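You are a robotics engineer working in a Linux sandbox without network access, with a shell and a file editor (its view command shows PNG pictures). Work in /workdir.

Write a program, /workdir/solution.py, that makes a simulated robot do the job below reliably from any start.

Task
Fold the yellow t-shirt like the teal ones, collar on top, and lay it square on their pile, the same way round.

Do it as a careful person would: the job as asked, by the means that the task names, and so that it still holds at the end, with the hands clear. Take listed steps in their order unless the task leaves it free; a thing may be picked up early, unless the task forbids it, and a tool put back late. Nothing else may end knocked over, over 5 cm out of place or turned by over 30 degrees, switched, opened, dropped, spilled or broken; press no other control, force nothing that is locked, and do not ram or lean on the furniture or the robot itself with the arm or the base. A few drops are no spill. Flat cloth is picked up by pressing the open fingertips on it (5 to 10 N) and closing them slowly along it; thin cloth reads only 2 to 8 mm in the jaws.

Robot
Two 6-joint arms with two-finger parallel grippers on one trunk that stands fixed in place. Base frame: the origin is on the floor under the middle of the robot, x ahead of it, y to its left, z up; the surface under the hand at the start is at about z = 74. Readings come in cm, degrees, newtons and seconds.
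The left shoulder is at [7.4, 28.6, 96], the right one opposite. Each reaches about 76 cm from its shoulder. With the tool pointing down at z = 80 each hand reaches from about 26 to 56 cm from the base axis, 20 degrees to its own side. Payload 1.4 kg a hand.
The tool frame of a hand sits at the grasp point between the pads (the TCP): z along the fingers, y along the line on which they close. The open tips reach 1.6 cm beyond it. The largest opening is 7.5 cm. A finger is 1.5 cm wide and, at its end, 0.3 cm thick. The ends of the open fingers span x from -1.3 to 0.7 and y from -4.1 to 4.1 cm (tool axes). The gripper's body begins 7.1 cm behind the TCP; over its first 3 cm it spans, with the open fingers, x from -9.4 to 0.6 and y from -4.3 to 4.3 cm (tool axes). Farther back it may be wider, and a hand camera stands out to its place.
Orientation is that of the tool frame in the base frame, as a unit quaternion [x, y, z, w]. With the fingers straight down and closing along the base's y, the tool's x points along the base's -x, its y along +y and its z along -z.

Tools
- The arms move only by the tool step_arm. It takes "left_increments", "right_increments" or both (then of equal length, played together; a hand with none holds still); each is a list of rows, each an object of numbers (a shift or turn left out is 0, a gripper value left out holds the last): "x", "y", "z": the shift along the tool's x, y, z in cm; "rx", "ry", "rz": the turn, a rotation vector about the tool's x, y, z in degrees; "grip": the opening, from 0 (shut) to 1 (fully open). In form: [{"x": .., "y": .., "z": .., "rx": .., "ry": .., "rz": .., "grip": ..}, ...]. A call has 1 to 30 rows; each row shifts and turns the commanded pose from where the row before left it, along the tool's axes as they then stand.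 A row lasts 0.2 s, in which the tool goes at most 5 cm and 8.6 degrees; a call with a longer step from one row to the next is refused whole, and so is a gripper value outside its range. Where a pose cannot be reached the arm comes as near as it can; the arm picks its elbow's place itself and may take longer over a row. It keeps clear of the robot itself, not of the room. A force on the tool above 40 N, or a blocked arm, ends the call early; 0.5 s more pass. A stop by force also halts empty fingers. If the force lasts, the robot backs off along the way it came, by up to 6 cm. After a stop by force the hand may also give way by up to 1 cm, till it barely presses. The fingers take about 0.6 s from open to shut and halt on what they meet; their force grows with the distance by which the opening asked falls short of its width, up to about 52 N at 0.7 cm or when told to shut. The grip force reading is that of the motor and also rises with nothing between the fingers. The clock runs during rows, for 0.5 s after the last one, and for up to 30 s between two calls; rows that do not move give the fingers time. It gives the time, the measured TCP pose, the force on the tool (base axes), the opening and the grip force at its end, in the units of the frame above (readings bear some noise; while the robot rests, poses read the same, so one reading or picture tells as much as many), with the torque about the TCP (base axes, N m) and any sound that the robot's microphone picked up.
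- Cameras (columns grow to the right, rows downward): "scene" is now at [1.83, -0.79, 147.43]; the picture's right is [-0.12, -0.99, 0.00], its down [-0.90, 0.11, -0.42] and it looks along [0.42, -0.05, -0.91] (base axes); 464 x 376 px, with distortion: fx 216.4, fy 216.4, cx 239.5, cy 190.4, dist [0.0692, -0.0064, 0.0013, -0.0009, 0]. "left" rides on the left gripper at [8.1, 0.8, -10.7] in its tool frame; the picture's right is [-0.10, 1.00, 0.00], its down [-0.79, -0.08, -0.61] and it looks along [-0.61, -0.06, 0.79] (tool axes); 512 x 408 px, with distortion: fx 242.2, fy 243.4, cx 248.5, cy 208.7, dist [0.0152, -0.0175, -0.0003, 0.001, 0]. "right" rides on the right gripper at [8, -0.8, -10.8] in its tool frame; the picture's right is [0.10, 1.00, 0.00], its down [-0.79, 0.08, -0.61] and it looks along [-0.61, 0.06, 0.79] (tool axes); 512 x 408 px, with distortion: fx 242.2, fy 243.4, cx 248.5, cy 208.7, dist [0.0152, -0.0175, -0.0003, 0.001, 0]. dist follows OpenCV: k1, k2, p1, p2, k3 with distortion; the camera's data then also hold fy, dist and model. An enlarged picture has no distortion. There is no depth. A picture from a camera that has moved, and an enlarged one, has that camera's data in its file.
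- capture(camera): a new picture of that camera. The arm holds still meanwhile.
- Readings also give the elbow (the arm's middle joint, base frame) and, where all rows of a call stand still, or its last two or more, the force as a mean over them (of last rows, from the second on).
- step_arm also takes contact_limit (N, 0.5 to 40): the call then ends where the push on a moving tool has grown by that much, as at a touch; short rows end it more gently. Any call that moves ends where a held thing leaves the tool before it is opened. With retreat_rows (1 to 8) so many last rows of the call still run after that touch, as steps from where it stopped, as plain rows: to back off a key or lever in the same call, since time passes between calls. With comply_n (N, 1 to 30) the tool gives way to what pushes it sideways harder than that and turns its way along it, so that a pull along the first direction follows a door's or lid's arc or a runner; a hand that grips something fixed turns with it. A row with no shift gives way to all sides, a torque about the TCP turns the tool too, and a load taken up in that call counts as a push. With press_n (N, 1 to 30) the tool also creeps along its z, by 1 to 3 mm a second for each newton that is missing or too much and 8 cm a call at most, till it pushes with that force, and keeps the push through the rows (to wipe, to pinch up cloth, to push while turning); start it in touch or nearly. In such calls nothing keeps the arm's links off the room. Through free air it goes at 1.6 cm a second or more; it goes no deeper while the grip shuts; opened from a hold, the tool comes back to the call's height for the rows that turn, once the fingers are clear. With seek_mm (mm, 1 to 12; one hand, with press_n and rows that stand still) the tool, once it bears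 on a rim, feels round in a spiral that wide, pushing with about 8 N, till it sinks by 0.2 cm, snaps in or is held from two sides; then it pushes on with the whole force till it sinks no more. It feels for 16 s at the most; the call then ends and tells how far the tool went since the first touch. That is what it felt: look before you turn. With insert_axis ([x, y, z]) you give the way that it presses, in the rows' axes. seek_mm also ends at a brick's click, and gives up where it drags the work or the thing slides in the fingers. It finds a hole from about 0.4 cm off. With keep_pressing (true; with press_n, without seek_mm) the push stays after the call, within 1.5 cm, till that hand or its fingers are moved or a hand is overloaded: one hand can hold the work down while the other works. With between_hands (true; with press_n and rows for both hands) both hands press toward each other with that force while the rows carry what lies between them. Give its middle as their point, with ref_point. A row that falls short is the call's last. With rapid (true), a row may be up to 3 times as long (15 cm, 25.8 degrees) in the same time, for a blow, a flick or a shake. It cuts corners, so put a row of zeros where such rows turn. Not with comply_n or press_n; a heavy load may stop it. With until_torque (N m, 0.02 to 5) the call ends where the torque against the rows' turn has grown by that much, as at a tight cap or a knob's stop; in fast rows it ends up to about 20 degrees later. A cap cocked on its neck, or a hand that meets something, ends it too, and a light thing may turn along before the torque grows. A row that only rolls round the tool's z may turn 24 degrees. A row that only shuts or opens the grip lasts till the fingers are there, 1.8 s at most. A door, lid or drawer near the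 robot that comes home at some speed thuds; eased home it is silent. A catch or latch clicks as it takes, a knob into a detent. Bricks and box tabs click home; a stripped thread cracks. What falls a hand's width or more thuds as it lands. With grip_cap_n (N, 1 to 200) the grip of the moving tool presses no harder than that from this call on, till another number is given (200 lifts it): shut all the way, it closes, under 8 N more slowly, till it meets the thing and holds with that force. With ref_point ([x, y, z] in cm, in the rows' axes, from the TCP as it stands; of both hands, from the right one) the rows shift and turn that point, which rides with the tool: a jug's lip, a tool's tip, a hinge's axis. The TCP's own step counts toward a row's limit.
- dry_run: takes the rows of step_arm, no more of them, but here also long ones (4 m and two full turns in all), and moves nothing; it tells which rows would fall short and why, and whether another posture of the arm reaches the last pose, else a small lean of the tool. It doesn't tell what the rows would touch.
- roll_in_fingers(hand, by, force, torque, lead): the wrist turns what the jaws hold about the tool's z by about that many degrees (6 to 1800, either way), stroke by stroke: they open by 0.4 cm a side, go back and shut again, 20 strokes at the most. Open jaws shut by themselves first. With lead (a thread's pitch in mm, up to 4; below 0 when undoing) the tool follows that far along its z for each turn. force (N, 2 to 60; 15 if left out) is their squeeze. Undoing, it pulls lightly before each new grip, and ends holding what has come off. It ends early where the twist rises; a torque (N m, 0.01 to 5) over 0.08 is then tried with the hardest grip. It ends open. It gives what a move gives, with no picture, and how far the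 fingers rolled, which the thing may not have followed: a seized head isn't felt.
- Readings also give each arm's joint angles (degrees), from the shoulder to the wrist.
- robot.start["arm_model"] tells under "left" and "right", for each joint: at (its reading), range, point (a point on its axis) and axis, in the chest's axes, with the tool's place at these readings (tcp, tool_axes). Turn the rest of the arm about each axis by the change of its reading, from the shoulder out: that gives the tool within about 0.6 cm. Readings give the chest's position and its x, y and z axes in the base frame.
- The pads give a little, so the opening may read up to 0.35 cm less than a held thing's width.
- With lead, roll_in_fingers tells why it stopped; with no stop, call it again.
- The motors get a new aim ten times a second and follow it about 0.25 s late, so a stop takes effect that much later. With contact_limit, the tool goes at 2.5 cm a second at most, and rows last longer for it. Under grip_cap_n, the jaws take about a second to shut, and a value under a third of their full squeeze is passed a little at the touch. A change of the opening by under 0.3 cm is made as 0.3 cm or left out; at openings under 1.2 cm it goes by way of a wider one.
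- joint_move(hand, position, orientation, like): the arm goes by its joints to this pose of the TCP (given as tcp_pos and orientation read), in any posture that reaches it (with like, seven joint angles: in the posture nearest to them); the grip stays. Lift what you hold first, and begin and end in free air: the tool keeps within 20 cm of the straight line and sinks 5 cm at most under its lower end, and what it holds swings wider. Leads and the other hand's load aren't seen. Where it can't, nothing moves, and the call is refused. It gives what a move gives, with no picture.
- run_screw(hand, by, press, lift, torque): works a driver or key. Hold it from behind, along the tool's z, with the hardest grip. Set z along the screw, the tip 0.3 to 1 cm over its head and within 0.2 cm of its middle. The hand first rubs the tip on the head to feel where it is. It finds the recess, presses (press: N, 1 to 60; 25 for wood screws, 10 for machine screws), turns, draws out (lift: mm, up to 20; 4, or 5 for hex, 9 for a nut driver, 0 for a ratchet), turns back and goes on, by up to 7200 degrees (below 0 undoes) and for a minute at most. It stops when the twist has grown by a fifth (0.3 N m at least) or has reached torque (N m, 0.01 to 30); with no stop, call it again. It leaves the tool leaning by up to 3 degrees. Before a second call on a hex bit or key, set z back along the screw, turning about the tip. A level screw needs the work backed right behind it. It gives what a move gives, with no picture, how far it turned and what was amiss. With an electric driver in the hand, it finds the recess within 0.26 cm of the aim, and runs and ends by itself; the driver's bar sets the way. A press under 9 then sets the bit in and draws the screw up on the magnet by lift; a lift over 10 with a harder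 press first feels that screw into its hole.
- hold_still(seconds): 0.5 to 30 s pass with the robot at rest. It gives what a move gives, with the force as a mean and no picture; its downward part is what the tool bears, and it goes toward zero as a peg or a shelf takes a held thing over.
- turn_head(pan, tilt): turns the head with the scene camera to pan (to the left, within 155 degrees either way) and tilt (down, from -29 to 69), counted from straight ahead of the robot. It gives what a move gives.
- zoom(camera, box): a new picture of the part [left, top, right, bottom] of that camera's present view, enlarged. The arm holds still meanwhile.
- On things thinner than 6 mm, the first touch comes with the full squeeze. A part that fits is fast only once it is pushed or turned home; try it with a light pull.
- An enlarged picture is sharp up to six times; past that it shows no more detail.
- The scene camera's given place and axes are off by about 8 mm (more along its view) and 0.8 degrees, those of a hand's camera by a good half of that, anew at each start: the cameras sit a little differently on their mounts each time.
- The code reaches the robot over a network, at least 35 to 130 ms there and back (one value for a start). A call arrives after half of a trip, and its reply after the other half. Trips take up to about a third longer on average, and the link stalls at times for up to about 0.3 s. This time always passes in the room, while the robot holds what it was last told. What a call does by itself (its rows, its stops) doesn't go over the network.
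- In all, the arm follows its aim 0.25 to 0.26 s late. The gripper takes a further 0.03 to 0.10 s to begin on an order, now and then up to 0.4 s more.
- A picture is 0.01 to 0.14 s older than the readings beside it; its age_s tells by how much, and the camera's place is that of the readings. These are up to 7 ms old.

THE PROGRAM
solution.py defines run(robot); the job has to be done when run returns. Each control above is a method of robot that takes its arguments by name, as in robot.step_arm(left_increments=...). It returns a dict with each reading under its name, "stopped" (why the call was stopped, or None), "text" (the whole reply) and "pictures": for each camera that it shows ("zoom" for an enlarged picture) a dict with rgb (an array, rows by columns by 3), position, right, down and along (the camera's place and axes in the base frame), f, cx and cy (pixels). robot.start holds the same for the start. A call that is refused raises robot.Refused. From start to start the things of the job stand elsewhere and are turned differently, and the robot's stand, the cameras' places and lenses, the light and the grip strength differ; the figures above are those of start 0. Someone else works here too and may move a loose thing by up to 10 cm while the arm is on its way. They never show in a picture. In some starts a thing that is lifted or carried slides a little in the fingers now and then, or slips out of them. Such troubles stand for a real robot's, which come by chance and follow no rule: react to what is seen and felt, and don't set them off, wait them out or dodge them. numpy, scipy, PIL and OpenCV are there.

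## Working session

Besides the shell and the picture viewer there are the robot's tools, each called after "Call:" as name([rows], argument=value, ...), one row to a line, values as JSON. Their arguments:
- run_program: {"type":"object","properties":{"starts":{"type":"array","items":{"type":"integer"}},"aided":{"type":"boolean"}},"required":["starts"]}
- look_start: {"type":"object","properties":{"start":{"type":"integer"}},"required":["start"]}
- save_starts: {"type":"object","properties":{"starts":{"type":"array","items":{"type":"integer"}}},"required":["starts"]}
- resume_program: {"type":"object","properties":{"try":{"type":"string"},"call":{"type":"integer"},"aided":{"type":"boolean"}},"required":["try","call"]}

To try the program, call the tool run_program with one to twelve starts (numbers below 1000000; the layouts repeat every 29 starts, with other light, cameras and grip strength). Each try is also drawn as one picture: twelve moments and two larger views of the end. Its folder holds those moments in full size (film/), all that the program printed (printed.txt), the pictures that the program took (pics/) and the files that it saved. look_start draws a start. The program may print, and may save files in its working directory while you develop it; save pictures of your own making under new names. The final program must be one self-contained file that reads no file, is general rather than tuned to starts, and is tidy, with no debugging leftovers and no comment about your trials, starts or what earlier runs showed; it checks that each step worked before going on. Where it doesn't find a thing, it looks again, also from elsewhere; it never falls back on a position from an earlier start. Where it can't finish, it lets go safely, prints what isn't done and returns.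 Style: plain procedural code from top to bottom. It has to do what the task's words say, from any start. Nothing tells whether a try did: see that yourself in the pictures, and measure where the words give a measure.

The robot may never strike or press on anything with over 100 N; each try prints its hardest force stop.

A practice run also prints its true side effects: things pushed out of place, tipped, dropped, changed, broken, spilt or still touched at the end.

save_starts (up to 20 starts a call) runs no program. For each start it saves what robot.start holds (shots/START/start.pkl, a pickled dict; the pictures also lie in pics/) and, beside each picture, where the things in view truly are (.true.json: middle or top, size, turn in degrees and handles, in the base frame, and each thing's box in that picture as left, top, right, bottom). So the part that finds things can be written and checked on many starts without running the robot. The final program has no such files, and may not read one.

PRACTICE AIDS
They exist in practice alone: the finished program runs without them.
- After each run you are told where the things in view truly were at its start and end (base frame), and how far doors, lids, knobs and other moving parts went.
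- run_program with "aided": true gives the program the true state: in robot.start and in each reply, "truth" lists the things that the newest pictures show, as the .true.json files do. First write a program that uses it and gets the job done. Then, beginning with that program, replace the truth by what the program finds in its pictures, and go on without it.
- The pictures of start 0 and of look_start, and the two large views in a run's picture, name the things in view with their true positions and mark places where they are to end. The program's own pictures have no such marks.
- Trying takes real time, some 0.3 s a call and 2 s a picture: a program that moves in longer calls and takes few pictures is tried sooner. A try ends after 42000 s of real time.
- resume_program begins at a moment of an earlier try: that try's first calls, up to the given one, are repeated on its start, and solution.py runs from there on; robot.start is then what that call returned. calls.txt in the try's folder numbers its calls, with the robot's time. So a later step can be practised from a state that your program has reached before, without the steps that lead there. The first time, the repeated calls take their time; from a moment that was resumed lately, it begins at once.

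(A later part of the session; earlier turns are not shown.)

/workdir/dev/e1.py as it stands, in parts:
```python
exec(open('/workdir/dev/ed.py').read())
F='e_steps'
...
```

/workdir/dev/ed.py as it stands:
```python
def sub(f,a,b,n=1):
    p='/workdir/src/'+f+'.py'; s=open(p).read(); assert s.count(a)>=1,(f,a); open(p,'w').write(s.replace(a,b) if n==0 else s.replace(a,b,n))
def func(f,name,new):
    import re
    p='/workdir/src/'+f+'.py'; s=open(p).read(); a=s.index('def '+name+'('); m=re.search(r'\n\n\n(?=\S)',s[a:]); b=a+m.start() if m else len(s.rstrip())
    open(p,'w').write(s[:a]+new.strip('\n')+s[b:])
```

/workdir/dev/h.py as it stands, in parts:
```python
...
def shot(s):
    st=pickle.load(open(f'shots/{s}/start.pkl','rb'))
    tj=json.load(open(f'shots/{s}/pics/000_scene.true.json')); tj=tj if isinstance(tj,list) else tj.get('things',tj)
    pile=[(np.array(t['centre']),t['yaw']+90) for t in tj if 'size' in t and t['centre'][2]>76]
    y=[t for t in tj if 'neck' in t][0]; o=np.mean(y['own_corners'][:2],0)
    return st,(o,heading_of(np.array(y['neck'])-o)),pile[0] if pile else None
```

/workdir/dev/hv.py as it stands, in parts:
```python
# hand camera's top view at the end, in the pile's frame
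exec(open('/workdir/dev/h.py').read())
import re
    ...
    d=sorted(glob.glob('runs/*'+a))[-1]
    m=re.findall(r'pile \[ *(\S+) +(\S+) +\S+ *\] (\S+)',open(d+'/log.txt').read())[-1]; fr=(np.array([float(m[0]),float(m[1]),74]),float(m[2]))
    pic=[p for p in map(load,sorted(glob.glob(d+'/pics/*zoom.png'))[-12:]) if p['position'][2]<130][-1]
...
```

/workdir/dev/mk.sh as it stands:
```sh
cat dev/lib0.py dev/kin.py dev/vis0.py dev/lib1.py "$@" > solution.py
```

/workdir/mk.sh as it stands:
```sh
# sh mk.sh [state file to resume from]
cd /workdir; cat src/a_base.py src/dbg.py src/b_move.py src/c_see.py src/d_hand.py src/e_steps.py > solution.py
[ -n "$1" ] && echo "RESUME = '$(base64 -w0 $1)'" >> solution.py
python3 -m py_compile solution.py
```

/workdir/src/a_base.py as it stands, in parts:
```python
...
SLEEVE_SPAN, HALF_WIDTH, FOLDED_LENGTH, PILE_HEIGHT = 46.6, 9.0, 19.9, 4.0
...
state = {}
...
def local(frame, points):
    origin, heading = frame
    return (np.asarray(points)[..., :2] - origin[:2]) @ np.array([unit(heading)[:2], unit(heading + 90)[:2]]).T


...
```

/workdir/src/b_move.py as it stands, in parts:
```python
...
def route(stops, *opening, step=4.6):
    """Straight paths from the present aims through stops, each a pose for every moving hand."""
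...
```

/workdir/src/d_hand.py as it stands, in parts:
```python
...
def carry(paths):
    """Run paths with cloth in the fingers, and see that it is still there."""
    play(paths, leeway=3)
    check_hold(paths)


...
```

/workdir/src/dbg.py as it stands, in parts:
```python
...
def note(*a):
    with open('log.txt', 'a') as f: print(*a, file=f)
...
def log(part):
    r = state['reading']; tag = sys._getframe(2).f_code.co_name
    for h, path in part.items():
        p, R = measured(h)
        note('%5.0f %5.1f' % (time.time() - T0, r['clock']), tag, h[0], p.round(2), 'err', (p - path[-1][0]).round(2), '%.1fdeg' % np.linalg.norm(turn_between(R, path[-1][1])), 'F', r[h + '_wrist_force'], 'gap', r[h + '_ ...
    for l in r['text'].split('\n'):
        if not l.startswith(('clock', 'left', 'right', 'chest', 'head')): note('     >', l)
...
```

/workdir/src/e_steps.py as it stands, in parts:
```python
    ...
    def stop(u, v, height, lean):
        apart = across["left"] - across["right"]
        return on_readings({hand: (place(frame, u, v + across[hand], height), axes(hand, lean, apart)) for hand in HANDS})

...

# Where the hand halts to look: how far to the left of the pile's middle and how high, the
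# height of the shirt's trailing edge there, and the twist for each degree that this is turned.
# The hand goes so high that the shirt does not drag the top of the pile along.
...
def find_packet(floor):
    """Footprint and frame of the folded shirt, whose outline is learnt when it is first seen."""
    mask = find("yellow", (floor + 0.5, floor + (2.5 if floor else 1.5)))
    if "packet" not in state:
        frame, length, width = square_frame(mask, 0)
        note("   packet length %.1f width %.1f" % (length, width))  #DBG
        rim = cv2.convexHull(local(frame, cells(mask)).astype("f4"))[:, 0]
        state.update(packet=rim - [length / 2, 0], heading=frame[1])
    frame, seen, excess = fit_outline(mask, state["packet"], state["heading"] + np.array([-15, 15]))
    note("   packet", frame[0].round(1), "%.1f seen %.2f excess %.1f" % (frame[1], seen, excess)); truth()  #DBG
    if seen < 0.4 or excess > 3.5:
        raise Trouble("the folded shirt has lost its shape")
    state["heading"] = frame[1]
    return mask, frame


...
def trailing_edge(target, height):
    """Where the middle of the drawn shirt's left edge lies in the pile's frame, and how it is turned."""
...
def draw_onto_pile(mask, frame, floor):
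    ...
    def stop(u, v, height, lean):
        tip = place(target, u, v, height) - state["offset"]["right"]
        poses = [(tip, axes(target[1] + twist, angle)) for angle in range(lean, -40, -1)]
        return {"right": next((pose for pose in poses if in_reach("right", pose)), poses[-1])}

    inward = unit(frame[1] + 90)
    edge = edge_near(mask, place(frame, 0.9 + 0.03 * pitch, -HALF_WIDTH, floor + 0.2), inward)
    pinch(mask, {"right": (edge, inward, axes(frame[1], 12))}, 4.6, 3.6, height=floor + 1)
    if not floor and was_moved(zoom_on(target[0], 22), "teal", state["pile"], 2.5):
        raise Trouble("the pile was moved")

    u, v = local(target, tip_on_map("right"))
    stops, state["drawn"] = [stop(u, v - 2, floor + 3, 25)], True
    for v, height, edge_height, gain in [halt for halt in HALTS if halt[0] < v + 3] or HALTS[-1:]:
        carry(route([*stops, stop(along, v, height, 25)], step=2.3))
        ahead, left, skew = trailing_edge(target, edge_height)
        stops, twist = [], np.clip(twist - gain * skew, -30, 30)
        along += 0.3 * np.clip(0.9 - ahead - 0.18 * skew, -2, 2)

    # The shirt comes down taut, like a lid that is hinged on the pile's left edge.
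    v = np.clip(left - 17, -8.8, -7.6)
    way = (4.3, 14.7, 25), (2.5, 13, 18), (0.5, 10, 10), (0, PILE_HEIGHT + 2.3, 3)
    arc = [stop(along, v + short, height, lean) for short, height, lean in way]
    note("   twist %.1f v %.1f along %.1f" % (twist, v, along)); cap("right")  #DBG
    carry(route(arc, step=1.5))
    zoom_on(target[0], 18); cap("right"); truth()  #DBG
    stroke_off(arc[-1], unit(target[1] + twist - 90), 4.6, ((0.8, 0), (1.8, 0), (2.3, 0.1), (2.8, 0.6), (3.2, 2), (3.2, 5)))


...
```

Call:
run_program(starts=[232,235,236,237,241,244,247,249,250,254,256,258], aided=true)

```text
start 232: the program ran to its end; ended at 151 s after 157 calls; force stops 0; side effects: none; picture: runs/048_start232/film.png
truly, at the start (base frame, cm): yellow t-shirt middle [38.7, -2.0, 74.2], its own corners (two of the hem, then the upper outer ends) [[19.0, -18.1, 74.2], [17.4, 12.0, 74.2], [47.5, 21.6, 74.3], [50.0, -24.4, 74.3]], the middle of its top edge [56.7, -1.0, 74.2], 100% lying open; folded teal t-shirt middle [31.8, -46.2, 77.0], turned -122.0 degrees; folded teal t-shirt middle [30.9, -45.1, 75.0], turned -125.0 degrees
truly, at the end (base frame, cm): yellow t-shirt middle [30.5, -46.9, 79.4], its own corners (two of the hem, then the upper outer ends) [[39.3, -46.3, 78.6], [31.3, -55.7, 78.7], [35.3, -46.6, 79.7], [32.5, -49.6, 78.6]], the middle of its top edge [38.9, -51.9, 78.2], 30% lying open; folded teal t-shirt middle [31.8, -46.2, 77.0], turned -122.0 degrees; folded teal t-shirt middle [30.9, -45.1, 75.0], turned -125.0 degrees

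start 235: the program ran to its end; ended at 156 s after 158 calls; force stops 0; side effects: none; picture: runs/048_start235/film.png
truly, at the start (base frame, cm): yellow t-shirt middle [41.1, 6.2, 74.2], its own corners (two of the hem, then the upper outer ends) [[19.5, -7.3, 74.2], [21.8, 22.8, 74.2], [52.9, 28.5, 74.3], [49.5, -17.5, 74.3]], the middle of its top edge [59.0, 4.9, 74.2], 100% lying open; folded teal t-shirt middle [33.9, -37.9, 77.0], turned -111.0 degrees; folded teal t-shirt middle [33.1, -37.3, 75.0], turned -114.0 degrees
truly, at the end (base frame, cm): yellow t-shirt middle [32.2, -38.3, 79.5], its own corners (two of the hem, then the upper outer ends) [[40.0, -36.0, 78.6], [36.5, -45.4, 78.6], [35.2, -37.5, 79.1], [35.9, -41.6, 78.6]], the middle of its top edge [40.5, -43.8, 78.2], 29% lying open; folded teal t-shirt middle [33.9, -37.9, 77.0], turned -111.0 degrees; folded teal t-shirt middle [33.1, -37.3, 75.0], turned -114.0 degrees

start 236: the program ran to its end; ended at 148 s after 158 calls; force stops 0; side effects: none; picture: runs/048_start236/film.png
truly, at the start (base frame, cm): yellow t-shirt middle [41.0, 9.4, 74.2], its own corners (two of the hem, then the upper outer ends) [[19.1, -3.6, 74.2], [22.1, 26.4, 74.2], [53.3, 31.3, 74.3], [48.7, -14.6, 74.3]], the middle of its top edge [58.9, 7.6, 74.2], 100% lying open; folded teal t-shirt middle [33.3, -35.0, 77.0], turned -92.0 degrees; folded teal t-shirt middle [32.7, -34.5, 75.0], turned -95.0 degrees
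truly, at the end (base frame, cm): yellow t-shirt middle [32.3, -36.5, 79.2], its own corners (two of the hem, then the upper outer ends) [[40.5, -31.6, 78.6], [39.9, -45.0, 78.0], [36.4, -36.1, 79.1], [34.2, -39.1, 78.8]], the middle of its top edge [41.8, -36.4, 78.3], 30% lying open; folded teal t-shirt middle [33.3, -35.0, 77.0], turned -92.0 degrees; folded teal t-shirt middle [32.7, -34.5, 75.0], turned -95.0 degrees

start 237: the program ran to its end; ended at 150 s after 160 calls; force stops 0; side effects: none; picture: runs/048_start237/film.png
truly, at the start (base frame, cm): yellow t-shirt middle [41.9, -0.3, 74.2], its own corners (two of the hem, then the upper outer ends) [[18.2, -9.7, 74.2], [25.8, 19.4, 74.2], [57.5, 19.4, 74.3], [45.8, -25.2, 74.3]], the middle of its top edge [59.3, -4.9, 74.2], 100% lying open; folded teal t-shirt middle [31.3, -44.4, 77.0], turned -92.0 degrees; folded teal t-shirt middle [30.7, -44.0, 75.0], turned -95.0 degrees
truly, at the end (base frame, cm): yellow t-shirt middle [30.6, -45.1, 79.5], its own corners (two of the hem, then the upper outer ends) [[38.8, -40.4, 78.6], [36.2, -53.0, 78.7], [34.0, -43.5, 79.1], [34.2, -46.9, 78.6]], the middle of its top edge [40.0, -46.2, 78.2], 29% lying open; folded teal t-shirt middle [31.3, -44.4, 77.0], turned -92.0 degrees; folded teal t-shirt middle [30.7, -44.0, 75.0], turned -95.0 degrees

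start 241: the program ran to its end; ended at 162 s after 159 calls; force stops 0; side effects: none; picture: runs/048_start241/film.png
truly, at the start (base frame, cm): yellow t-shirt middle [38.0, 7.5, 74.2], its own corners (two of the hem, then the upper outer ends) [[16.7, -6.5, 74.2], [18.3, 23.5, 74.2], [49.3, 29.9, 74.3], [46.9, -16.0, 74.3]], the middle of its top edge [56.0, 6.5, 74.2], 100% lying open; folded teal t-shirt middle [36.9, -34.3, 77.0], turned -96.0 degrees; folded teal t-shirt middle [36.2, -33.7, 75.0], turned -99.0 degrees
truly, at the end (base frame, cm): yellow t-shirt middle [35.7, -34.8, 79.4], its own corners (two of the hem, then the upper outer ends) [[43.1, -30.0, 78.6], [42.6, -42.1, 79.1], [37.7, -32.2, 79.3], [38.8, -37.4, 78.5]], the middle of its top edge [45.0, -37.6, 78.2], 29% lying open; folded teal t-shirt middle [36.9, -34.3, 77.0], turned -96.0 degrees; folded teal t-shirt middle [36.2, -33.7, 75.0], turned -99.0 degrees

start 244: the program ran to its end; ended at 143 s after 142 calls; force stops 0; side effects: none; picture: runs/048_start244/film.png
truly, at the start (base frame, cm): yellow t-shirt middle [42.2, -2.3, 74.2], its own corners (two of the hem, then the upper outer ends) [[21.5, -17.2, 74.2], [21.8, 13.0, 74.2], [52.5, 20.6, 74.3], [52.0, -25.5, 74.3]], the middle of its top edge [60.2, -2.5, 74.2], 100% lying open; folded teal t-shirt middle [32.2, -47.7, 77.0], turned -86.0 degrees; folded teal t-shirt middle [31.6, -47.3, 75.0], turned -89.0 degrees
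truly, at the end (base frame, cm): yellow t-shirt middle [31.5, -49.9, 79.3], its own corners (two of the hem, then the upper outer ends) [[39.4, -44.2, 78.7], [37.6, -56.4, 78.5], [35.9, -47.2, 79.0], [36.2, -51.4, 79.2]], the middle of its top edge [41.4, -51.1, 78.2], 29% lying open; folded teal t-shirt middle [32.2, -47.7, 77.0], turned -86.0 degrees; folded teal t-shirt middle [31.6, -47.3, 75.0], turned -89.0 degrees

start 247: the program ran to its end; ended at 213 s after 225 calls; force stops 0; side effects: none; picture: runs/048_start247/film.png
truly, at the start (base frame, cm): yellow t-shirt middle [39.2, -10.5, 74.2], its own corners (two of the hem, then the upper outer ends) [[17.8, -24.3, 74.2], [19.7, 5.8, 74.2], [50.7, 11.8, 74.3], [47.8, -34.2, 74.3]], the middle of its top edge [57.1, -11.7, 74.2], 100% lying open; folded teal t-shirt middle [38.3, -50.9, 77.0], turned -98.0 degrees; folded teal t-shirt middle [37.6, -50.4, 75.0], turned -100.0 degrees
truly, at the end (base frame, cm): yellow t-shirt middle [37.5, -54.1, 79.3], its own corners (two of the hem, then the upper outer ends) [[46.0, -50.2, 78.6], [42.9, -61.1, 78.1], [41.0, -48.5, 80.4], [40.8, -53.9, 78.5]], the middle of its top edge [46.7, -54.2, 79.2], 24% lying open; folded teal t-shirt middle [38.3, -50.9, 77.0], turned -98.0 degrees; folded teal t-shirt middle [37.6, -50.4, 75.0], turned -100.0 degrees
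While laying it on the pile: the shirt does not lie square on the pile
While laying it on the pile: the shirt does not lie square on the pile
While laying it on the pile: the shirt does not lie square on the pile
While laying it on the pile: the shirt does not lie square on the pile
While laying it on the pile: the shirt does not lie square on the pile
While laying it on the pile: the shirt does not lie square on the pile
While laying it on the pile: the shirt does not lie square on the pile
Not done: laying it on the pile

start 249: the program ran to its end; ended at 160 s after 172 calls; force stops 0; side effects: none; picture: runs/048_start249/film.png
truly, at the start (base frame, cm): yellow t-shirt middle [40.9, 6.9, 74.2], its own corners (two of the hem, then the upper outer ends) [[18.4, -5.0, 74.2], [22.8, 24.8, 74.2], [54.2, 28.2, 74.3], [47.5, -17.3, 74.3]], the middle of its top edge [58.7, 4.3, 74.2], 100% lying open; folded teal t-shirt middle [31.1, -40.5, 77.0], turned -96.0 degrees; folded teal t-shirt middle [30.4, -40.0, 75.0], turned -98.0 degrees
truly, at the end (base frame, cm): yellow t-shirt middle [30.1, -41.0, 79.5], its own corners (two of the hem, then the upper outer ends) [[38.8, -37.0, 78.6], [36.3, -47.1, 79.2], [34.2, -39.5, 79.9], [29.5, -39.5, 78.8]], the middle of its top edge [39.3, -42.6, 78.3], 28% lying open; folded teal t-shirt middle [31.1, -40.5, 77.0], turned -96.0 degrees; folded teal t-shirt middle [30.4, -40.0, 75.0], turned -98.0 degrees

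start 250: the program ran to its end; ended at 154 s after 159 calls; force stops 0; side effects: none; picture: runs/048_start250/film.png
truly, at the start (base frame, cm): yellow t-shirt middle [41.9, 11.4, 74.2], its own corners (two of the hem, then the upper outer ends) [[20.3, -2.1, 74.2], [22.6, 27.9, 74.2], [53.7, 33.5, 74.3], [50.2, -12.4, 74.3]], the middle of its top edge [59.8, 10.0, 74.2], 100% lying open; folded teal t-shirt middle [41.1, -35.2, 77.0], turned -88.0 degrees; folded teal t-shirt middle [40.6, -34.8, 75.0], turned -90.0 degrees
truly, at the end (base frame, cm): yellow t-shirt middle [40.2, -36.9, 79.4], its own corners (two of the hem, then the upper outer ends) [[47.7, -32.1, 78.7], [46.6, -44.1, 78.5], [43.6, -33.3, 80.0], [41.9, -33.2, 78.6]], the middle of its top edge [49.6, -37.2, 78.2], 28% lying open; folded teal t-shirt middle [41.1, -35.2, 77.0], turned -88.0 degrees; folded teal t-shirt middle [40.6, -34.8, 75.0], turned -90.0 degrees

start 254: the program ran to its end; ended at 158 s after 159 calls; force stops 0; side effects: none; picture: runs/048_start254/film.png
truly, at the start (base frame, cm): yellow t-shirt middle [39.4, 7.5, 74.2], its own corners (two of the hem, then the upper outer ends) [[16.7, -4.0, 74.2], [21.7, 25.7, 74.2], [53.2, 28.5, 74.3], [45.5, -16.9, 74.3]], the middle of its top edge [57.1, 4.5, 74.2], 100% lying open; folded teal t-shirt middle [27.2, -39.6, 77.0], turned -95.0 degrees; folded teal t-shirt middle [26.5, -39.1, 75.0], turned -98.0 degrees
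truly, at the end (base frame, cm): yellow t-shirt middle [26.8, -41.8, 79.4], its own corners (two of the hem, then the upper outer ends) [[35.2, -36.6, 78.7], [32.8, -48.5, 78.6], [30.8, -40.4, 78.9], [28.9, -36.4, 80.0]], the middle of its top edge [36.5, -43.6, 78.2], 29% lying open; folded teal t-shirt middle [27.2, -39.6, 77.0], turned -95.0 degrees; folded teal t-shirt middle [26.5, -39.1, 75.0], turned -98.0 degrees

start 256: the program ran to its end; ended at 153 s after 160 calls; force stops 0; side effects: none; picture: runs/048_start256/film.png
truly, at the start (base frame, cm): yellow t-shirt middle [38.7, 7.2, 74.2], its own corners (two of the hem, then the upper outer ends) [[19.8, -9.8, 74.2], [16.8, 20.2, 74.2], [46.4, 31.2, 74.3], [51.1, -14.6, 74.3]], the middle of its top edge [56.6, 9.1, 74.2], 100% lying open; folded teal t-shirt middle [31.6, -41.0, 77.0], turned -85.0 degrees; folded teal t-shirt middle [31.0, -40.4, 75.0], turned -87.0 degrees
truly, at the end (base frame, cm): yellow t-shirt middle [30.4, -43.8, 79.4], its own corners (two of the hem, then the upper outer ends) [[37.5, -36.9, 78.7], [37.8, -48.9, 78.7], [33.5, -40.6, 80.5], [31.1, -38.2, 79.7]], the middle of its top edge [39.8, -45.4, 78.3], 28% lying open; folded teal t-shirt middle [31.6, -41.0, 77.0], turned -85.0 degrees; folded teal t-shirt middle [31.0, -40.4, 75.0], turned -87.0 degrees

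start 258: the program ran to its end; ended at 162 s after 158 calls; force stops 0; side effects: none; picture: runs/048_start258/film.png
truly, at the start (base frame, cm): yellow t-shirt middle [40.6, 8.9, 74.2], its own corners (two of the hem, then the upper outer ends) [[23.8, -10.2, 74.2], [17.3, 19.2, 74.2], [45.5, 33.5, 74.3], [55.4, -11.4, 74.3]], the middle of its top edge [58.2, 12.8, 74.2], 100% lying open; folded teal t-shirt middle [26.3, -28.8, 77.0], turned -87.0 degrees; folded teal t-shirt middle [25.7, -28.4, 75.0], turned -90.0 degrees
truly, at the end (base frame, cm): yellow t-shirt middle [26.0, -29.9, 79.4], its own corners (two of the hem, then the upper outer ends) [[33.1, -24.3, 78.8], [34.2, -35.2, 78.8], [28.7, -27.1, 80.1], [26.6, -22.4, 79.7]], the middle of its top edge [35.8, -30.1, 78.2], 29% lying open; folded teal t-shirt middle [26.3, -28.8, 77.0], turned -87.0 degrees; folded teal t-shirt middle [25.7, -28.4, 75.0], turned -90.0 degrees
```

```bash
cd /workdir; cat > dev/tt.py <<'EOF'
# truth in the pile's frame through the last step
exec(open('/workdir/dev/h.py').read())
import re,ast
for a in sys.argv[1:]:
    d=sorted(glob.glob('runs/*'+a))[-1]; L=open(d+'/log.txt').read().split('\n'); s=int(d.split('start')[-1])%29; fr=shot(s)[2] or shot(s+29)[2]
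    i=[k for k,l in enumerate(L) if 'packet length' in l][0]; out=[d[5:]]; done=0
    for k,l in enumerate(L[i:],i):
        if 'own_corners' in l:
            t=ast.literal_eval(l[l.index('{'):]); out.append('(%.1f,%.1f|%.1f)'%(*local(fr,t['centre']),t['top_z']))
        elif 'packet length' in l: out.append('%sx%s'%tuple(l.split()[2:5:2]))
        elif 'trailing' in l: out.append('L'+l.split()[2]+'/'+l.split()[4])
        elif 'twist' in l: out.append('END'+l.split()[3])
        elif ' pinch r' in l: out.append('gap'+l.split('gap')[1].split()[0])
        elif 'TROUBLE' in l: out.append('TR')
        elif 'laid' in l:
            out.append('laid'+'/'.join(l.split()[1:4])); done+=1
            if done==2: break
    print(*out)
EOF
python3 dev/tt.py $(ls runs|grep ^048); python3 dev/hv.py $(ls runs|grep ^048|grep -v 247)
```

```text
048_start232 19.2x18.1 (-16.9,43.9|77.7) (-1.2,25.5|77.6) gap0.65 L24.0/-1.3 (-0.9,16.4|84.3) L15.2/-1.1 (-0.7,8.5|88.9) L11.4/4.1 (-0.3,4.1|90.6) END-7.6 (-0.7,-1.0|83.1) (-0.6,-1.2|82.7) laid-1.5/-1.8/-1.0 (-0.6,-1.2|82.0) laid1.1/-1.4/4.6
048_start235 19.0x17.9 (-7.1,37.7|78.0) (-1.5,25.2|77.7) gap0.61 L23.2/2.1 (-1.3,15.6|86.1) L14.7/-7.5 (-1.1,8.4|90.9) L11.4/1.7 (-0.9,4.2|92.4) END-7.6 (-1.4,-0.8|84.5) (-1.4,-0.9|82.8) laid-0.3/-1.5/-3.3 (-1.4,-1.0|81.9) laid0.3/-1.0/2.6
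048_start236 19.6x18.0 (6.0,34.7|78.1) (-1.1,26.3|78.1) gap0.62 L23.0/1.8 (-1.6,15.9|85.5) L14.6/2.4 (-0.8,8.4|90.1) L11.1/2.4 (-0.6,4.2|91.3) END-7.6 (-0.9,-1.2|83.5) (-0.8,-1.5|81.8) laid0.4/-2.0/-2.6 (-0.9,-1.5|81.6) laid0.4/-2.0/-3.0
048_start237 20.4x18.2 (6.2,45.4|77.9) (-1.8,26.0|77.7) gap0.76 L23.9/1.5 (-0.9,16.4|85.9) L15.1/-3.7 (-0.1,8.5|90.8) L11.8/1.6 (-0.2,4.2|92.1) END-7.6 (-0.7,-0.4|83.9) (-0.7,-0.7|82.8) laid1.3/-1.0/-2.3 (-0.7,-0.7|82.3) laid1.2/-1.0/-2.2
048_start241 19.1x17.9 (-0.6,33.3|77.9) (-1.4,25.7|77.8) gap0.64 L23.8/5.2 (-1.6,16.2|84.9) L15.3/-1.7 (-0.9,8.8|89.6) L11.5/-0.0 (-0.9,4.5|91.4) END-7.6 (-1.1,-0.4|83.5) (-1.1,-0.6|82.4) laid0.7/-1.1/0.9 (-1.1,-0.6|81.9) laid0.6/-1.1/0.2
048_start244 19.9x17.4 (11.3,48.0|77.7) (-1.6,26.2|77.5) gap0.85 L22.6/-0.3 (-0.8,15.0|85.6) L14.5/1.5 (-0.5,7.9|90.2) L10.4/-1.0 (-0.5,3.1|91.6) END-7.6 (-0.8,-1.9|83.0) (-0.9,-2.1|82.0) laid-0.8/-2.6/-7.8 (-0.9,-2.1|81.8) laid-1.3/-2.5/-7.5
048_start247 19.4x17.2 (-6.7,53.0|77.9) (-3.5,24.0|77.7) (-1.5,24.3|77.7) gap0.54 L22.3/-2.2 (-2.1,14.8|84.2) L13.3/2.7 (-1.0,7.5|89.0) L8.1/0.1 (-0.6,2.1|90.1) END-8.8 (-0.4,-3.2|82.5) (-0.3,-3.3|82.5) laid-0.9/-4.6/-11.5 TR (-0.3,-3.3|82.5) laid-0.8/-4.6/-11.7
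048_start249 19.1x17.4 (4.8,40.6|78.2) (-1.0,25.8|77.9) (-1.0,25.8|77.9) gap0.82 L23.5/6.2 (-1.4,15.9|85.6) L14.7/-4.2 (-0.6,8.5|90.4) L10.8/1.2 (-0.6,4.2|91.9) END-7.6 (-1.0,-0.4|83.7) (-0.9,-0.6|82.7) laid0.5/-1.0/-0.9 (-0.9,-0.6|81.9) laid0.5/-1.0/-0.8
048_start250 19.8x18.2 (-0.4,35.7|77.9) (-1.6,25.9|77.9) gap0.55 L23.4/6.8 (-1.9,15.7|85.0) L14.9/1.3 (-1.2,8.2|89.7) L10.9/1.7 (-1.2,3.8|91.2) END-7.6 (-0.9,-1.4|83.0) (-1.0,-1.6|82.0) laid0.6/-1.9/0.3 (-1.0,-1.7|81.7) laid0.6/-1.9/0.5
048_start254 20.3x17.9 (8.7,40.2|77.6) (0.0,25.1|77.5) gap0.51 L23.1/3.9 (-0.3,15.0|85.2) L14.8/-0.1 (0.2,7.9|89.7) L10.9/0.6 (0.1,3.4|91.0) END-7.6 (-0.2,-2.0|83.1) (-0.2,-2.2|82.0) laid-1.1/-2.4/-3.0 (-0.2,-2.2|81.8) laid-1.1/-2.4/-3.2
048_start256 19.3x17.0 (11.5,40.5|77.9) (-1.8,25.5|77.6) gap0.82 L23.0/5.5 (-1.6,15.5|85.7) L14.0/-3.0 (-1.2,7.9|90.3) L10.1/0.5 (-1.3,2.9|91.6) END-7.6 (-1.5,-2.3|83.9) (-1.4,-2.6|82.2) laid-0.2/-2.6/1.3 (-1.4,-2.7|82.0) laid-0.2/-2.7/1.1
048_start258 19.6x17.9 (14.3,27.2|78.1) (0.1,25.1|77.7) gap0.62 L23.9/1.3 (-0.9,16.4|85.0) L15.2/-1.0 (-0.7,8.5|89.8) L11.5/1.4 (-0.5,4.2|91.3) END-7.6 (-0.3,-0.9|83.5) (-0.4,-1.1|82.7) laid-0.9/-1.5/0.1 (-0.4,-1.1|82.1) laid-1.0/-1.5/0.4
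```

View /workdir/pics/a.png

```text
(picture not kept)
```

```bash
cd /workdir && cp src/e_steps.py old/e_steps_v7.py && python3 - <<'EOF'
exec(open('dev/ed.py').read())
s=open('src/e_steps.py').read()
a=s.index('# Where the hand halts'); b=s.index('PATS =')
s=s[:a]+'''# Where the hand halts to look: how far to the left of the pile's middle and how high, how far
# behind it and how high the shirt's edge should trail, and the twist for each degree that this is turned.
# Lower, the shirt would drag the top of the pile along; higher, its upper half would slump.
HALTS = (12, 8.5, 11.3, 1.2, 1.3), (4.5, 11.8, 11.0, 2.0, 1.0), (-1.5, 12.9, 13.4, 4.2, 1.0)
'''+s[b:]
a=s.index('    stops, state["drawn"] ='); b=s.index('    arc = [')
s=s[:a]+'''    stops, surplus, state["drawn"] = [stop(u, v - 2, floor + 3, 25)], [], True
    for v, height, span, edge_height, gain in [halt for halt in HALTS if halt[0] < v + 3] or HALTS[-1:]:
        v -= np.mean(surplus or 0)
        carry(route([*stops, stop(along, v, height, 30)], step=2.3))
        ahead, left, skew = trailing_edge(target, edge_height)
        stops, twist = [], np.clip(twist - gain * skew, -30, 30)
        along += 0.3 * np.clip(0.9 - ahead - 0.18 * skew, -2, 2)
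        surplus.append(np.clip(left - v - span, -1.2, 2))

    # The shirt comes down taut, like a lid that is hinged on the pile's left edge.
    v = -6.7 - np.mean(surplus)
    way = (3.2, 12.7, 28), (1.3, 10, 20), (0, PILE_HEIGHT + 2.3, 3)
'''+s[b:]
s=s.replace('''note("   twist %.1f v %.1f along %.1f" % (twist, v, along))''','''note("   twist %.1f v %.1f along %.1f" % (twist, v, along), *np.round(surplus, 1))''')
open('src/e_steps.py','w').write(s)
s=open('dev/tt.py').read().replace("out.append('END'+l.split()[3])","out.append('END'+l.split()[3]+str(l.split()[6:]).replace(chr(39),''))"); open('dev/tt.py','w').write(s)
EOF
sh mk.sh; python3 dev/mock.py 1 14 26 2>&1 | cut -c1-220
```

```text
1 stage 4 clock 133 cpu 10.5 [-0.1 -3. ] 0.5 
14 stage 4 clock 133 cpu 10.8 [ 0.4 -2.5] 0.1 
26 stage 4 clock 134 cpu 10.4 [ 0.6 -3.1] -1.2 
```

Call:
run_program(starts=[232,235,237,244,247,250,254,256,175,187,170,166], aided=true)

```text
start 232: the program ran to its end; ended at 161 s after 159 calls; force stops 0; side effects: none; picture: runs/049_start232/film.png
truly, at the start (base frame, cm): yellow t-shirt middle [38.7, -2.0, 74.2], its own corners (two of the hem, then the upper outer ends) [[19.0, -18.1, 74.2], [17.4, 12.0, 74.2], [47.5, 21.6, 74.3], [50.0, -24.4, 74.3]], the middle of its top edge [56.7, -1.0, 74.2], 100% lying open; folded teal t-shirt middle [31.8, -46.2, 77.0], turned -122.0 degrees; folded teal t-shirt middle [30.9, -45.1, 75.0], turned -125.0 degrees
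truly, at the end (base frame, cm): yellow t-shirt middle [30.7, -45.8, 79.3], its own corners (two of the hem, then the upper outer ends) [[39.1, -46.2, 78.6], [32.4, -54.1, 78.5], [35.0, -46.1, 79.1], [31.9, -48.4, 78.5]], the middle of its top edge [39.3, -51.0, 78.2], 30% lying open; folded teal t-shirt middle [31.8, -46.2, 77.0], turned -122.0 degrees; folded teal t-shirt middle [30.9, -45.1, 75.0], turned -125.0 degrees

start 235: the program ran to its end; ended at 152 s after 158 calls; force stops 0; side effects: none; picture: runs/049_start235/film.png
truly, at the start (base frame, cm): yellow t-shirt middle [41.1, 6.2, 74.2], its own corners (two of the hem, then the upper outer ends) [[19.5, -7.3, 74.2], [21.8, 22.8, 74.2], [52.9, 28.5, 74.3], [49.5, -17.5, 74.3]], the middle of its top edge [59.0, 4.9, 74.2], 100% lying open; folded teal t-shirt middle [33.9, -37.9, 77.0], turned -111.0 degrees; folded teal t-shirt middle [33.1, -37.3, 75.0], turned -114.0 degrees
truly, at the end (base frame, cm): yellow t-shirt middle [33.4, -37.6, 79.5], its own corners (two of the hem, then the upper outer ends) [[41.6, -36.0, 78.7], [37.3, -45.3, 79.5], [37.3, -36.3, 79.8], [37.9, -40.2, 78.7]], the middle of its top edge [41.4, -42.7, 78.2], 29% lying open; folded teal t-shirt middle [33.9, -37.9, 77.0], turned -111.0 degrees; folded teal t-shirt middle [33.1, -37.3, 75.0], turned -114.0 degrees

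start 237: the program ran to its end; ended at 150 s after 159 calls; force stops 0; side effects: none; picture: runs/049_start237/film.png
truly, at the start (base frame, cm): yellow t-shirt middle [41.9, -0.3, 74.2], its own corners (two of the hem, then the upper outer ends) [[18.2, -9.7, 74.2], [25.8, 19.4, 74.2], [57.5, 19.4, 74.3], [45.8, -25.2, 74.3]], the middle of its top edge [59.3, -4.9, 74.2], 100% lying open; folded teal t-shirt middle [31.3, -44.4, 77.0], turned -92.0 degrees; folded teal t-shirt middle [30.7, -44.0, 75.0], turned -95.0 degrees
truly, at the end (base frame, cm): yellow t-shirt middle [31.5, -44.8, 79.2], its own corners (two of the hem, then the upper outer ends) [[39.3, -39.7, 78.6], [37.0, -55.3, 79.3], [34.9, -43.4, 79.0], [33.5, -46.8, 78.6]], the middle of its top edge [41.3, -45.7, 78.1], 30% lying open; folded teal t-shirt middle [31.1, -46.0, 77.0], turned -96.0 degrees; folded teal t-shirt middle [30.7, -44.1, 75.0], turned -95.0 degrees

start 244: the program ran to its end; ended at 144 s after 142 calls; force stops 0; side effects: none; picture: runs/049_start244/film.png
truly, at the start (base frame, cm): yellow t-shirt middle [42.2, -2.3, 74.2], its own corners (two of the hem, then the upper outer ends) [[21.5, -17.2, 74.2], [21.8, 13.0, 74.2], [52.5, 20.6, 74.3], [52.0, -25.5, 74.3]], the middle of its top edge [60.2, -2.5, 74.2], 100% lying open; folded teal t-shirt middle [32.2, -47.7, 77.0], turned -86.0 degrees; folded teal t-shirt middle [31.6, -47.3, 75.0], turned -89.0 degrees
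truly, at the end (base frame, cm): yellow t-shirt middle [31.4, -47.3, 79.3], its own corners (two of the hem, then the upper outer ends) [[38.8, -41.3, 78.6], [38.1, -51.4, 78.7], [36.2, -44.3, 79.1], [35.6, -48.7, 79.4]], the middle of its top edge [41.3, -48.0, 78.2], 30% lying open; folded teal t-shirt middle [32.2, -47.7, 77.0], turned -86.0 degrees; folded teal t-shirt middle [31.6, -47.3, 75.0], turned -89.0 degrees

start 247: the program ran to its end; ended at 175 s after 172 calls; force stops 0; side effects: none; picture: runs/049_start247/film.png
truly, at the start (base frame, cm): yellow t-shirt middle [39.2, -10.5, 74.2], its own corners (two of the hem, then the upper outer ends) [[17.8, -24.3, 74.2], [19.7, 5.8, 74.2], [50.7, 11.8, 74.3], [47.8, -34.2, 74.3]], the middle of its top edge [57.1, -11.7, 74.2], 100% lying open; folded teal t-shirt middle [38.3, -50.9, 77.0], turned -98.0 degrees; folded teal t-shirt middle [37.6, -50.4, 75.0], turned -100.0 degrees
truly, at the end (base frame, cm): yellow t-shirt middle [37.7, -51.2, 79.3], its own corners (two of the hem, then the upper outer ends) [[44.2, -46.3, 78.7], [42.8, -57.1, 78.7], [40.5, -45.9, 80.4], [42.4, -54.5, 78.6]], the middle of its top edge [47.6, -52.2, 78.2], 27% lying open; folded teal t-shirt middle [38.3, -50.9, 77.0], turned -98.0 degrees; folded teal t-shirt middle [37.6, -50.4, 75.0], turned -100.0 degrees

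start 250: the program ran to its end; ended at 156 s after 159 calls; force stops 0; side effects: none; picture: runs/049_start250/film.png
truly, at the start (base frame, cm): yellow t-shirt middle [41.9, 11.4, 74.2], its own corners (two of the hem, then the upper outer ends) [[20.3, -2.1, 74.2], [22.6, 27.9, 74.2], [53.7, 33.5, 74.3], [50.2, -12.4, 74.3]], the middle of its top edge [59.8, 10.0, 74.2], 100% lying open; folded teal t-shirt middle [41.1, -35.2, 77.0], turned -88.0 degrees; folded teal t-shirt middle [40.6, -34.8, 75.0], turned -90.0 degrees
truly, at the end (base frame, cm): yellow t-shirt middle [40.4, -34.9, 79.3], its own corners (two of the hem, then the upper outer ends) [[46.2, -28.1, 78.7], [48.0, -41.2, 79.2], [42.1, -30.1, 79.8], [44.5, -36.4, 79.4]], the middle of its top edge [50.5, -36.2, 78.2], 30% lying open; folded teal t-shirt middle [41.1, -35.2, 77.0], turned -88.0 degrees; folded teal t-shirt middle [40.6, -34.8, 75.0], turned -90.0 degrees

start 254: the program ran to its end; ended at 153 s after 158 calls; force stops 0; side effects: none; picture: runs/049_start254/film.png
truly, at the start (base frame, cm): yellow t-shirt middle [39.4, 7.5, 74.2], its own corners (two of the hem, then the upper outer ends) [[16.7, -4.0, 74.2], [21.7, 25.7, 74.2], [53.2, 28.5, 74.3], [45.5, -16.9, 74.3]], the middle of its top edge [57.1, 4.5, 74.2], 100% lying open; folded teal t-shirt middle [27.2, -39.6, 77.0], turned -95.0 degrees; folded teal t-shirt middle [26.5, -39.1, 75.0], turned -98.0 degrees
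truly, at the end (base frame, cm): yellow t-shirt middle [27.3, -40.6, 79.4], its own corners (two of the hem, then the upper outer ends) [[34.0, -36.1, 78.7], [33.2, -45.9, 78.8], [30.9, -38.7, 79.4], [32.3, -42.7, 79.5]], the middle of its top edge [37.1, -43.1, 78.1], 30% lying open; folded teal t-shirt middle [27.0, -41.3, 77.0], turned -96.0 degrees; folded teal t-shirt middle [26.5, -39.4, 75.0], turned -98.0 degrees

start 256: the program ran to its end; ended at 155 s after 160 calls; force stops 0; side effects: none; picture: runs/049_start256/film.png
truly, at the start (base frame, cm): yellow t-shirt middle [38.7, 7.2, 74.2], its own corners (two of the hem, then the upper outer ends) [[19.8, -9.8, 74.2], [16.8, 20.2, 74.2], [46.4, 31.2, 74.3], [51.1, -14.6, 74.3]], the middle of its top edge [56.6, 9.1, 74.2], 100% lying open; folded teal t-shirt middle [31.6, -41.0, 77.0], turned -85.0 degrees; folded teal t-shirt middle [31.0, -40.4, 75.0], turned -87.0 degrees
truly, at the end (base frame, cm): yellow t-shirt middle [30.4, -41.4, 79.4], its own corners (two of the hem, then the upper outer ends) [[37.0, -34.9, 78.7], [37.7, -46.8, 78.6], [33.7, -37.7, 80.3], [32.4, -36.9, 78.6]], the middle of its top edge [40.0, -41.9, 78.2], 29% lying open; folded teal t-shirt middle [31.6, -41.0, 77.0], turned -85.0 degrees; folded teal t-shirt middle [31.0, -40.4, 75.0], turned -87.0 degrees

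start 175: the program ran to its end; ended at 161 s after 158 calls; force stops 0; side effects: none; picture: runs/049_start175/film.png
truly, at the start (base frame, cm): yellow t-shirt middle [50.5, 0.8, 74.2], its own corners (two of the hem, then the upper outer ends) [[27.2, -9.6, 74.2], [33.7, 19.9, 74.2], [65.3, 21.1, 74.3], [55.4, -23.9, 74.3]], the middle of its top edge [68.1, -3.1, 74.2], 100% lying open; folded teal t-shirt middle [42.3, -39.5, 77.0], turned -100.0 degrees; folded teal t-shirt middle [41.6, -39.0, 75.0], turned -102.0 degrees
truly, at the end (base frame, cm): yellow t-shirt middle [41.9, -38.8, 79.4], its own corners (two of the hem, then the upper outer ends) [[51.7, -35.8, 79.2], [46.7, -47.4, 78.7], [45.8, -36.9, 80.3], [46.7, -39.2, 79.3]], the middle of its top edge [50.2, -42.4, 78.7], 28% lying open; folded teal t-shirt middle [42.3, -39.5, 77.0], turned -100.0 degrees; folded teal t-shirt middle [41.6, -39.0, 75.0], turned -102.0 degrees

start 187: the program ran to its end; ended at 156 s after 158 calls; force stops 0; side effects: none; picture: runs/049_start187/film.png
truly, at the start (base frame, cm): yellow t-shirt middle [39.5, -7.4, 74.2], its own corners (two of the hem, then the upper outer ends) [[17.9, -20.8, 74.2], [20.2, 9.2, 74.2], [51.3, 14.8, 74.3], [47.8, -31.1, 74.3]], the middle of its top edge [57.4, -8.7, 74.2], 100% lying open; folded teal t-shirt middle [38.1, -48.0, 77.0], turned -60.0 degrees; folded teal t-shirt middle [37.2, -47.9, 75.0], turned -63.0 degrees
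truly, at the end (base frame, cm): yellow t-shirt middle [37.8, -48.3, 79.4], its own corners (two of the hem, then the upper outer ends) [[40.8, -39.1, 78.6], [46.3, -50.3, 78.7], [38.8, -43.1, 79.9], [38.9, -45.8, 78.5]], the middle of its top edge [46.3, -43.7, 78.2], 29% lying open; folded teal t-shirt middle [38.1, -48.0, 77.0], turned -60.0 degrees; folded teal t-shirt middle [37.2, -47.9, 75.0], turned -63.0 degrees

start 170: the program ran to its end; ended at 167 s after 159 calls; force stops 0; side effects: none; picture: runs/049_start170/film.png
truly, at the start (base frame, cm): yellow t-shirt middle [51.4, 8.6, 74.2], its own corners (two of the hem, then the upper outer ends) [[29.7, -4.7, 74.2], [32.2, 25.3, 74.2], [63.3, 30.8, 74.3], [59.6, -15.1, 74.3]], the middle of its top edge [69.3, 7.2, 74.2], 100% lying open; folded teal t-shirt middle [44.9, -40.9, 77.0], turned -73.0 degrees; folded teal t-shirt middle [44.1, -40.2, 75.0], turned -75.0 degrees
truly, at the end (base frame, cm): yellow t-shirt middle [44.4, -40.0, 79.4], its own corners (two of the hem, then the upper outer ends) [[49.8, -32.1, 78.6], [52.2, -43.7, 78.6], [46.3, -34.9, 80.5], [45.6, -35.6, 78.6]], the middle of its top edge [53.6, -38.1, 78.2], 28% lying open; folded teal t-shirt middle [44.9, -40.9, 77.0], turned -73.0 degrees; folded teal t-shirt middle [44.1, -40.2, 75.0], turned -75.0 degrees

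start 166: the program ran to its end; ended at 152 s after 158 calls; force stops 0; side effects: none; picture: runs/049_start166/film.png
truly, at the start (base frame, cm): yellow t-shirt middle [39.1, -7.9, 74.2], its own corners (two of the hem, then the upper outer ends) [[19.3, -23.9, 74.2], [17.9, 6.2, 74.2], [48.1, 15.6, 74.3], [50.2, -30.4, 74.3]], the middle of its top edge [57.1, -7.1, 74.2], 100% lying open; folded teal t-shirt middle [28.8, -51.5, 77.0], turned -85.0 degrees; folded teal t-shirt middle [28.2, -51.0, 75.0], turned -88.0 degrees
truly, at the end (base frame, cm): yellow t-shirt middle [28.8, -52.0, 79.3], its own corners (two of the hem, then the upper outer ends) [[36.4, -45.4, 78.7], [35.1, -58.4, 78.7], [33.2, -48.9, 79.2], [32.0, -52.2, 78.5]], the middle of its top edge [38.9, -52.8, 78.2], 30% lying open; folded teal t-shirt middle [28.8, -51.6, 77.0], turned -85.0 degrees; folded teal t-shirt middle [28.2, -51.0, 75.0], turned -88.0 degrees
```

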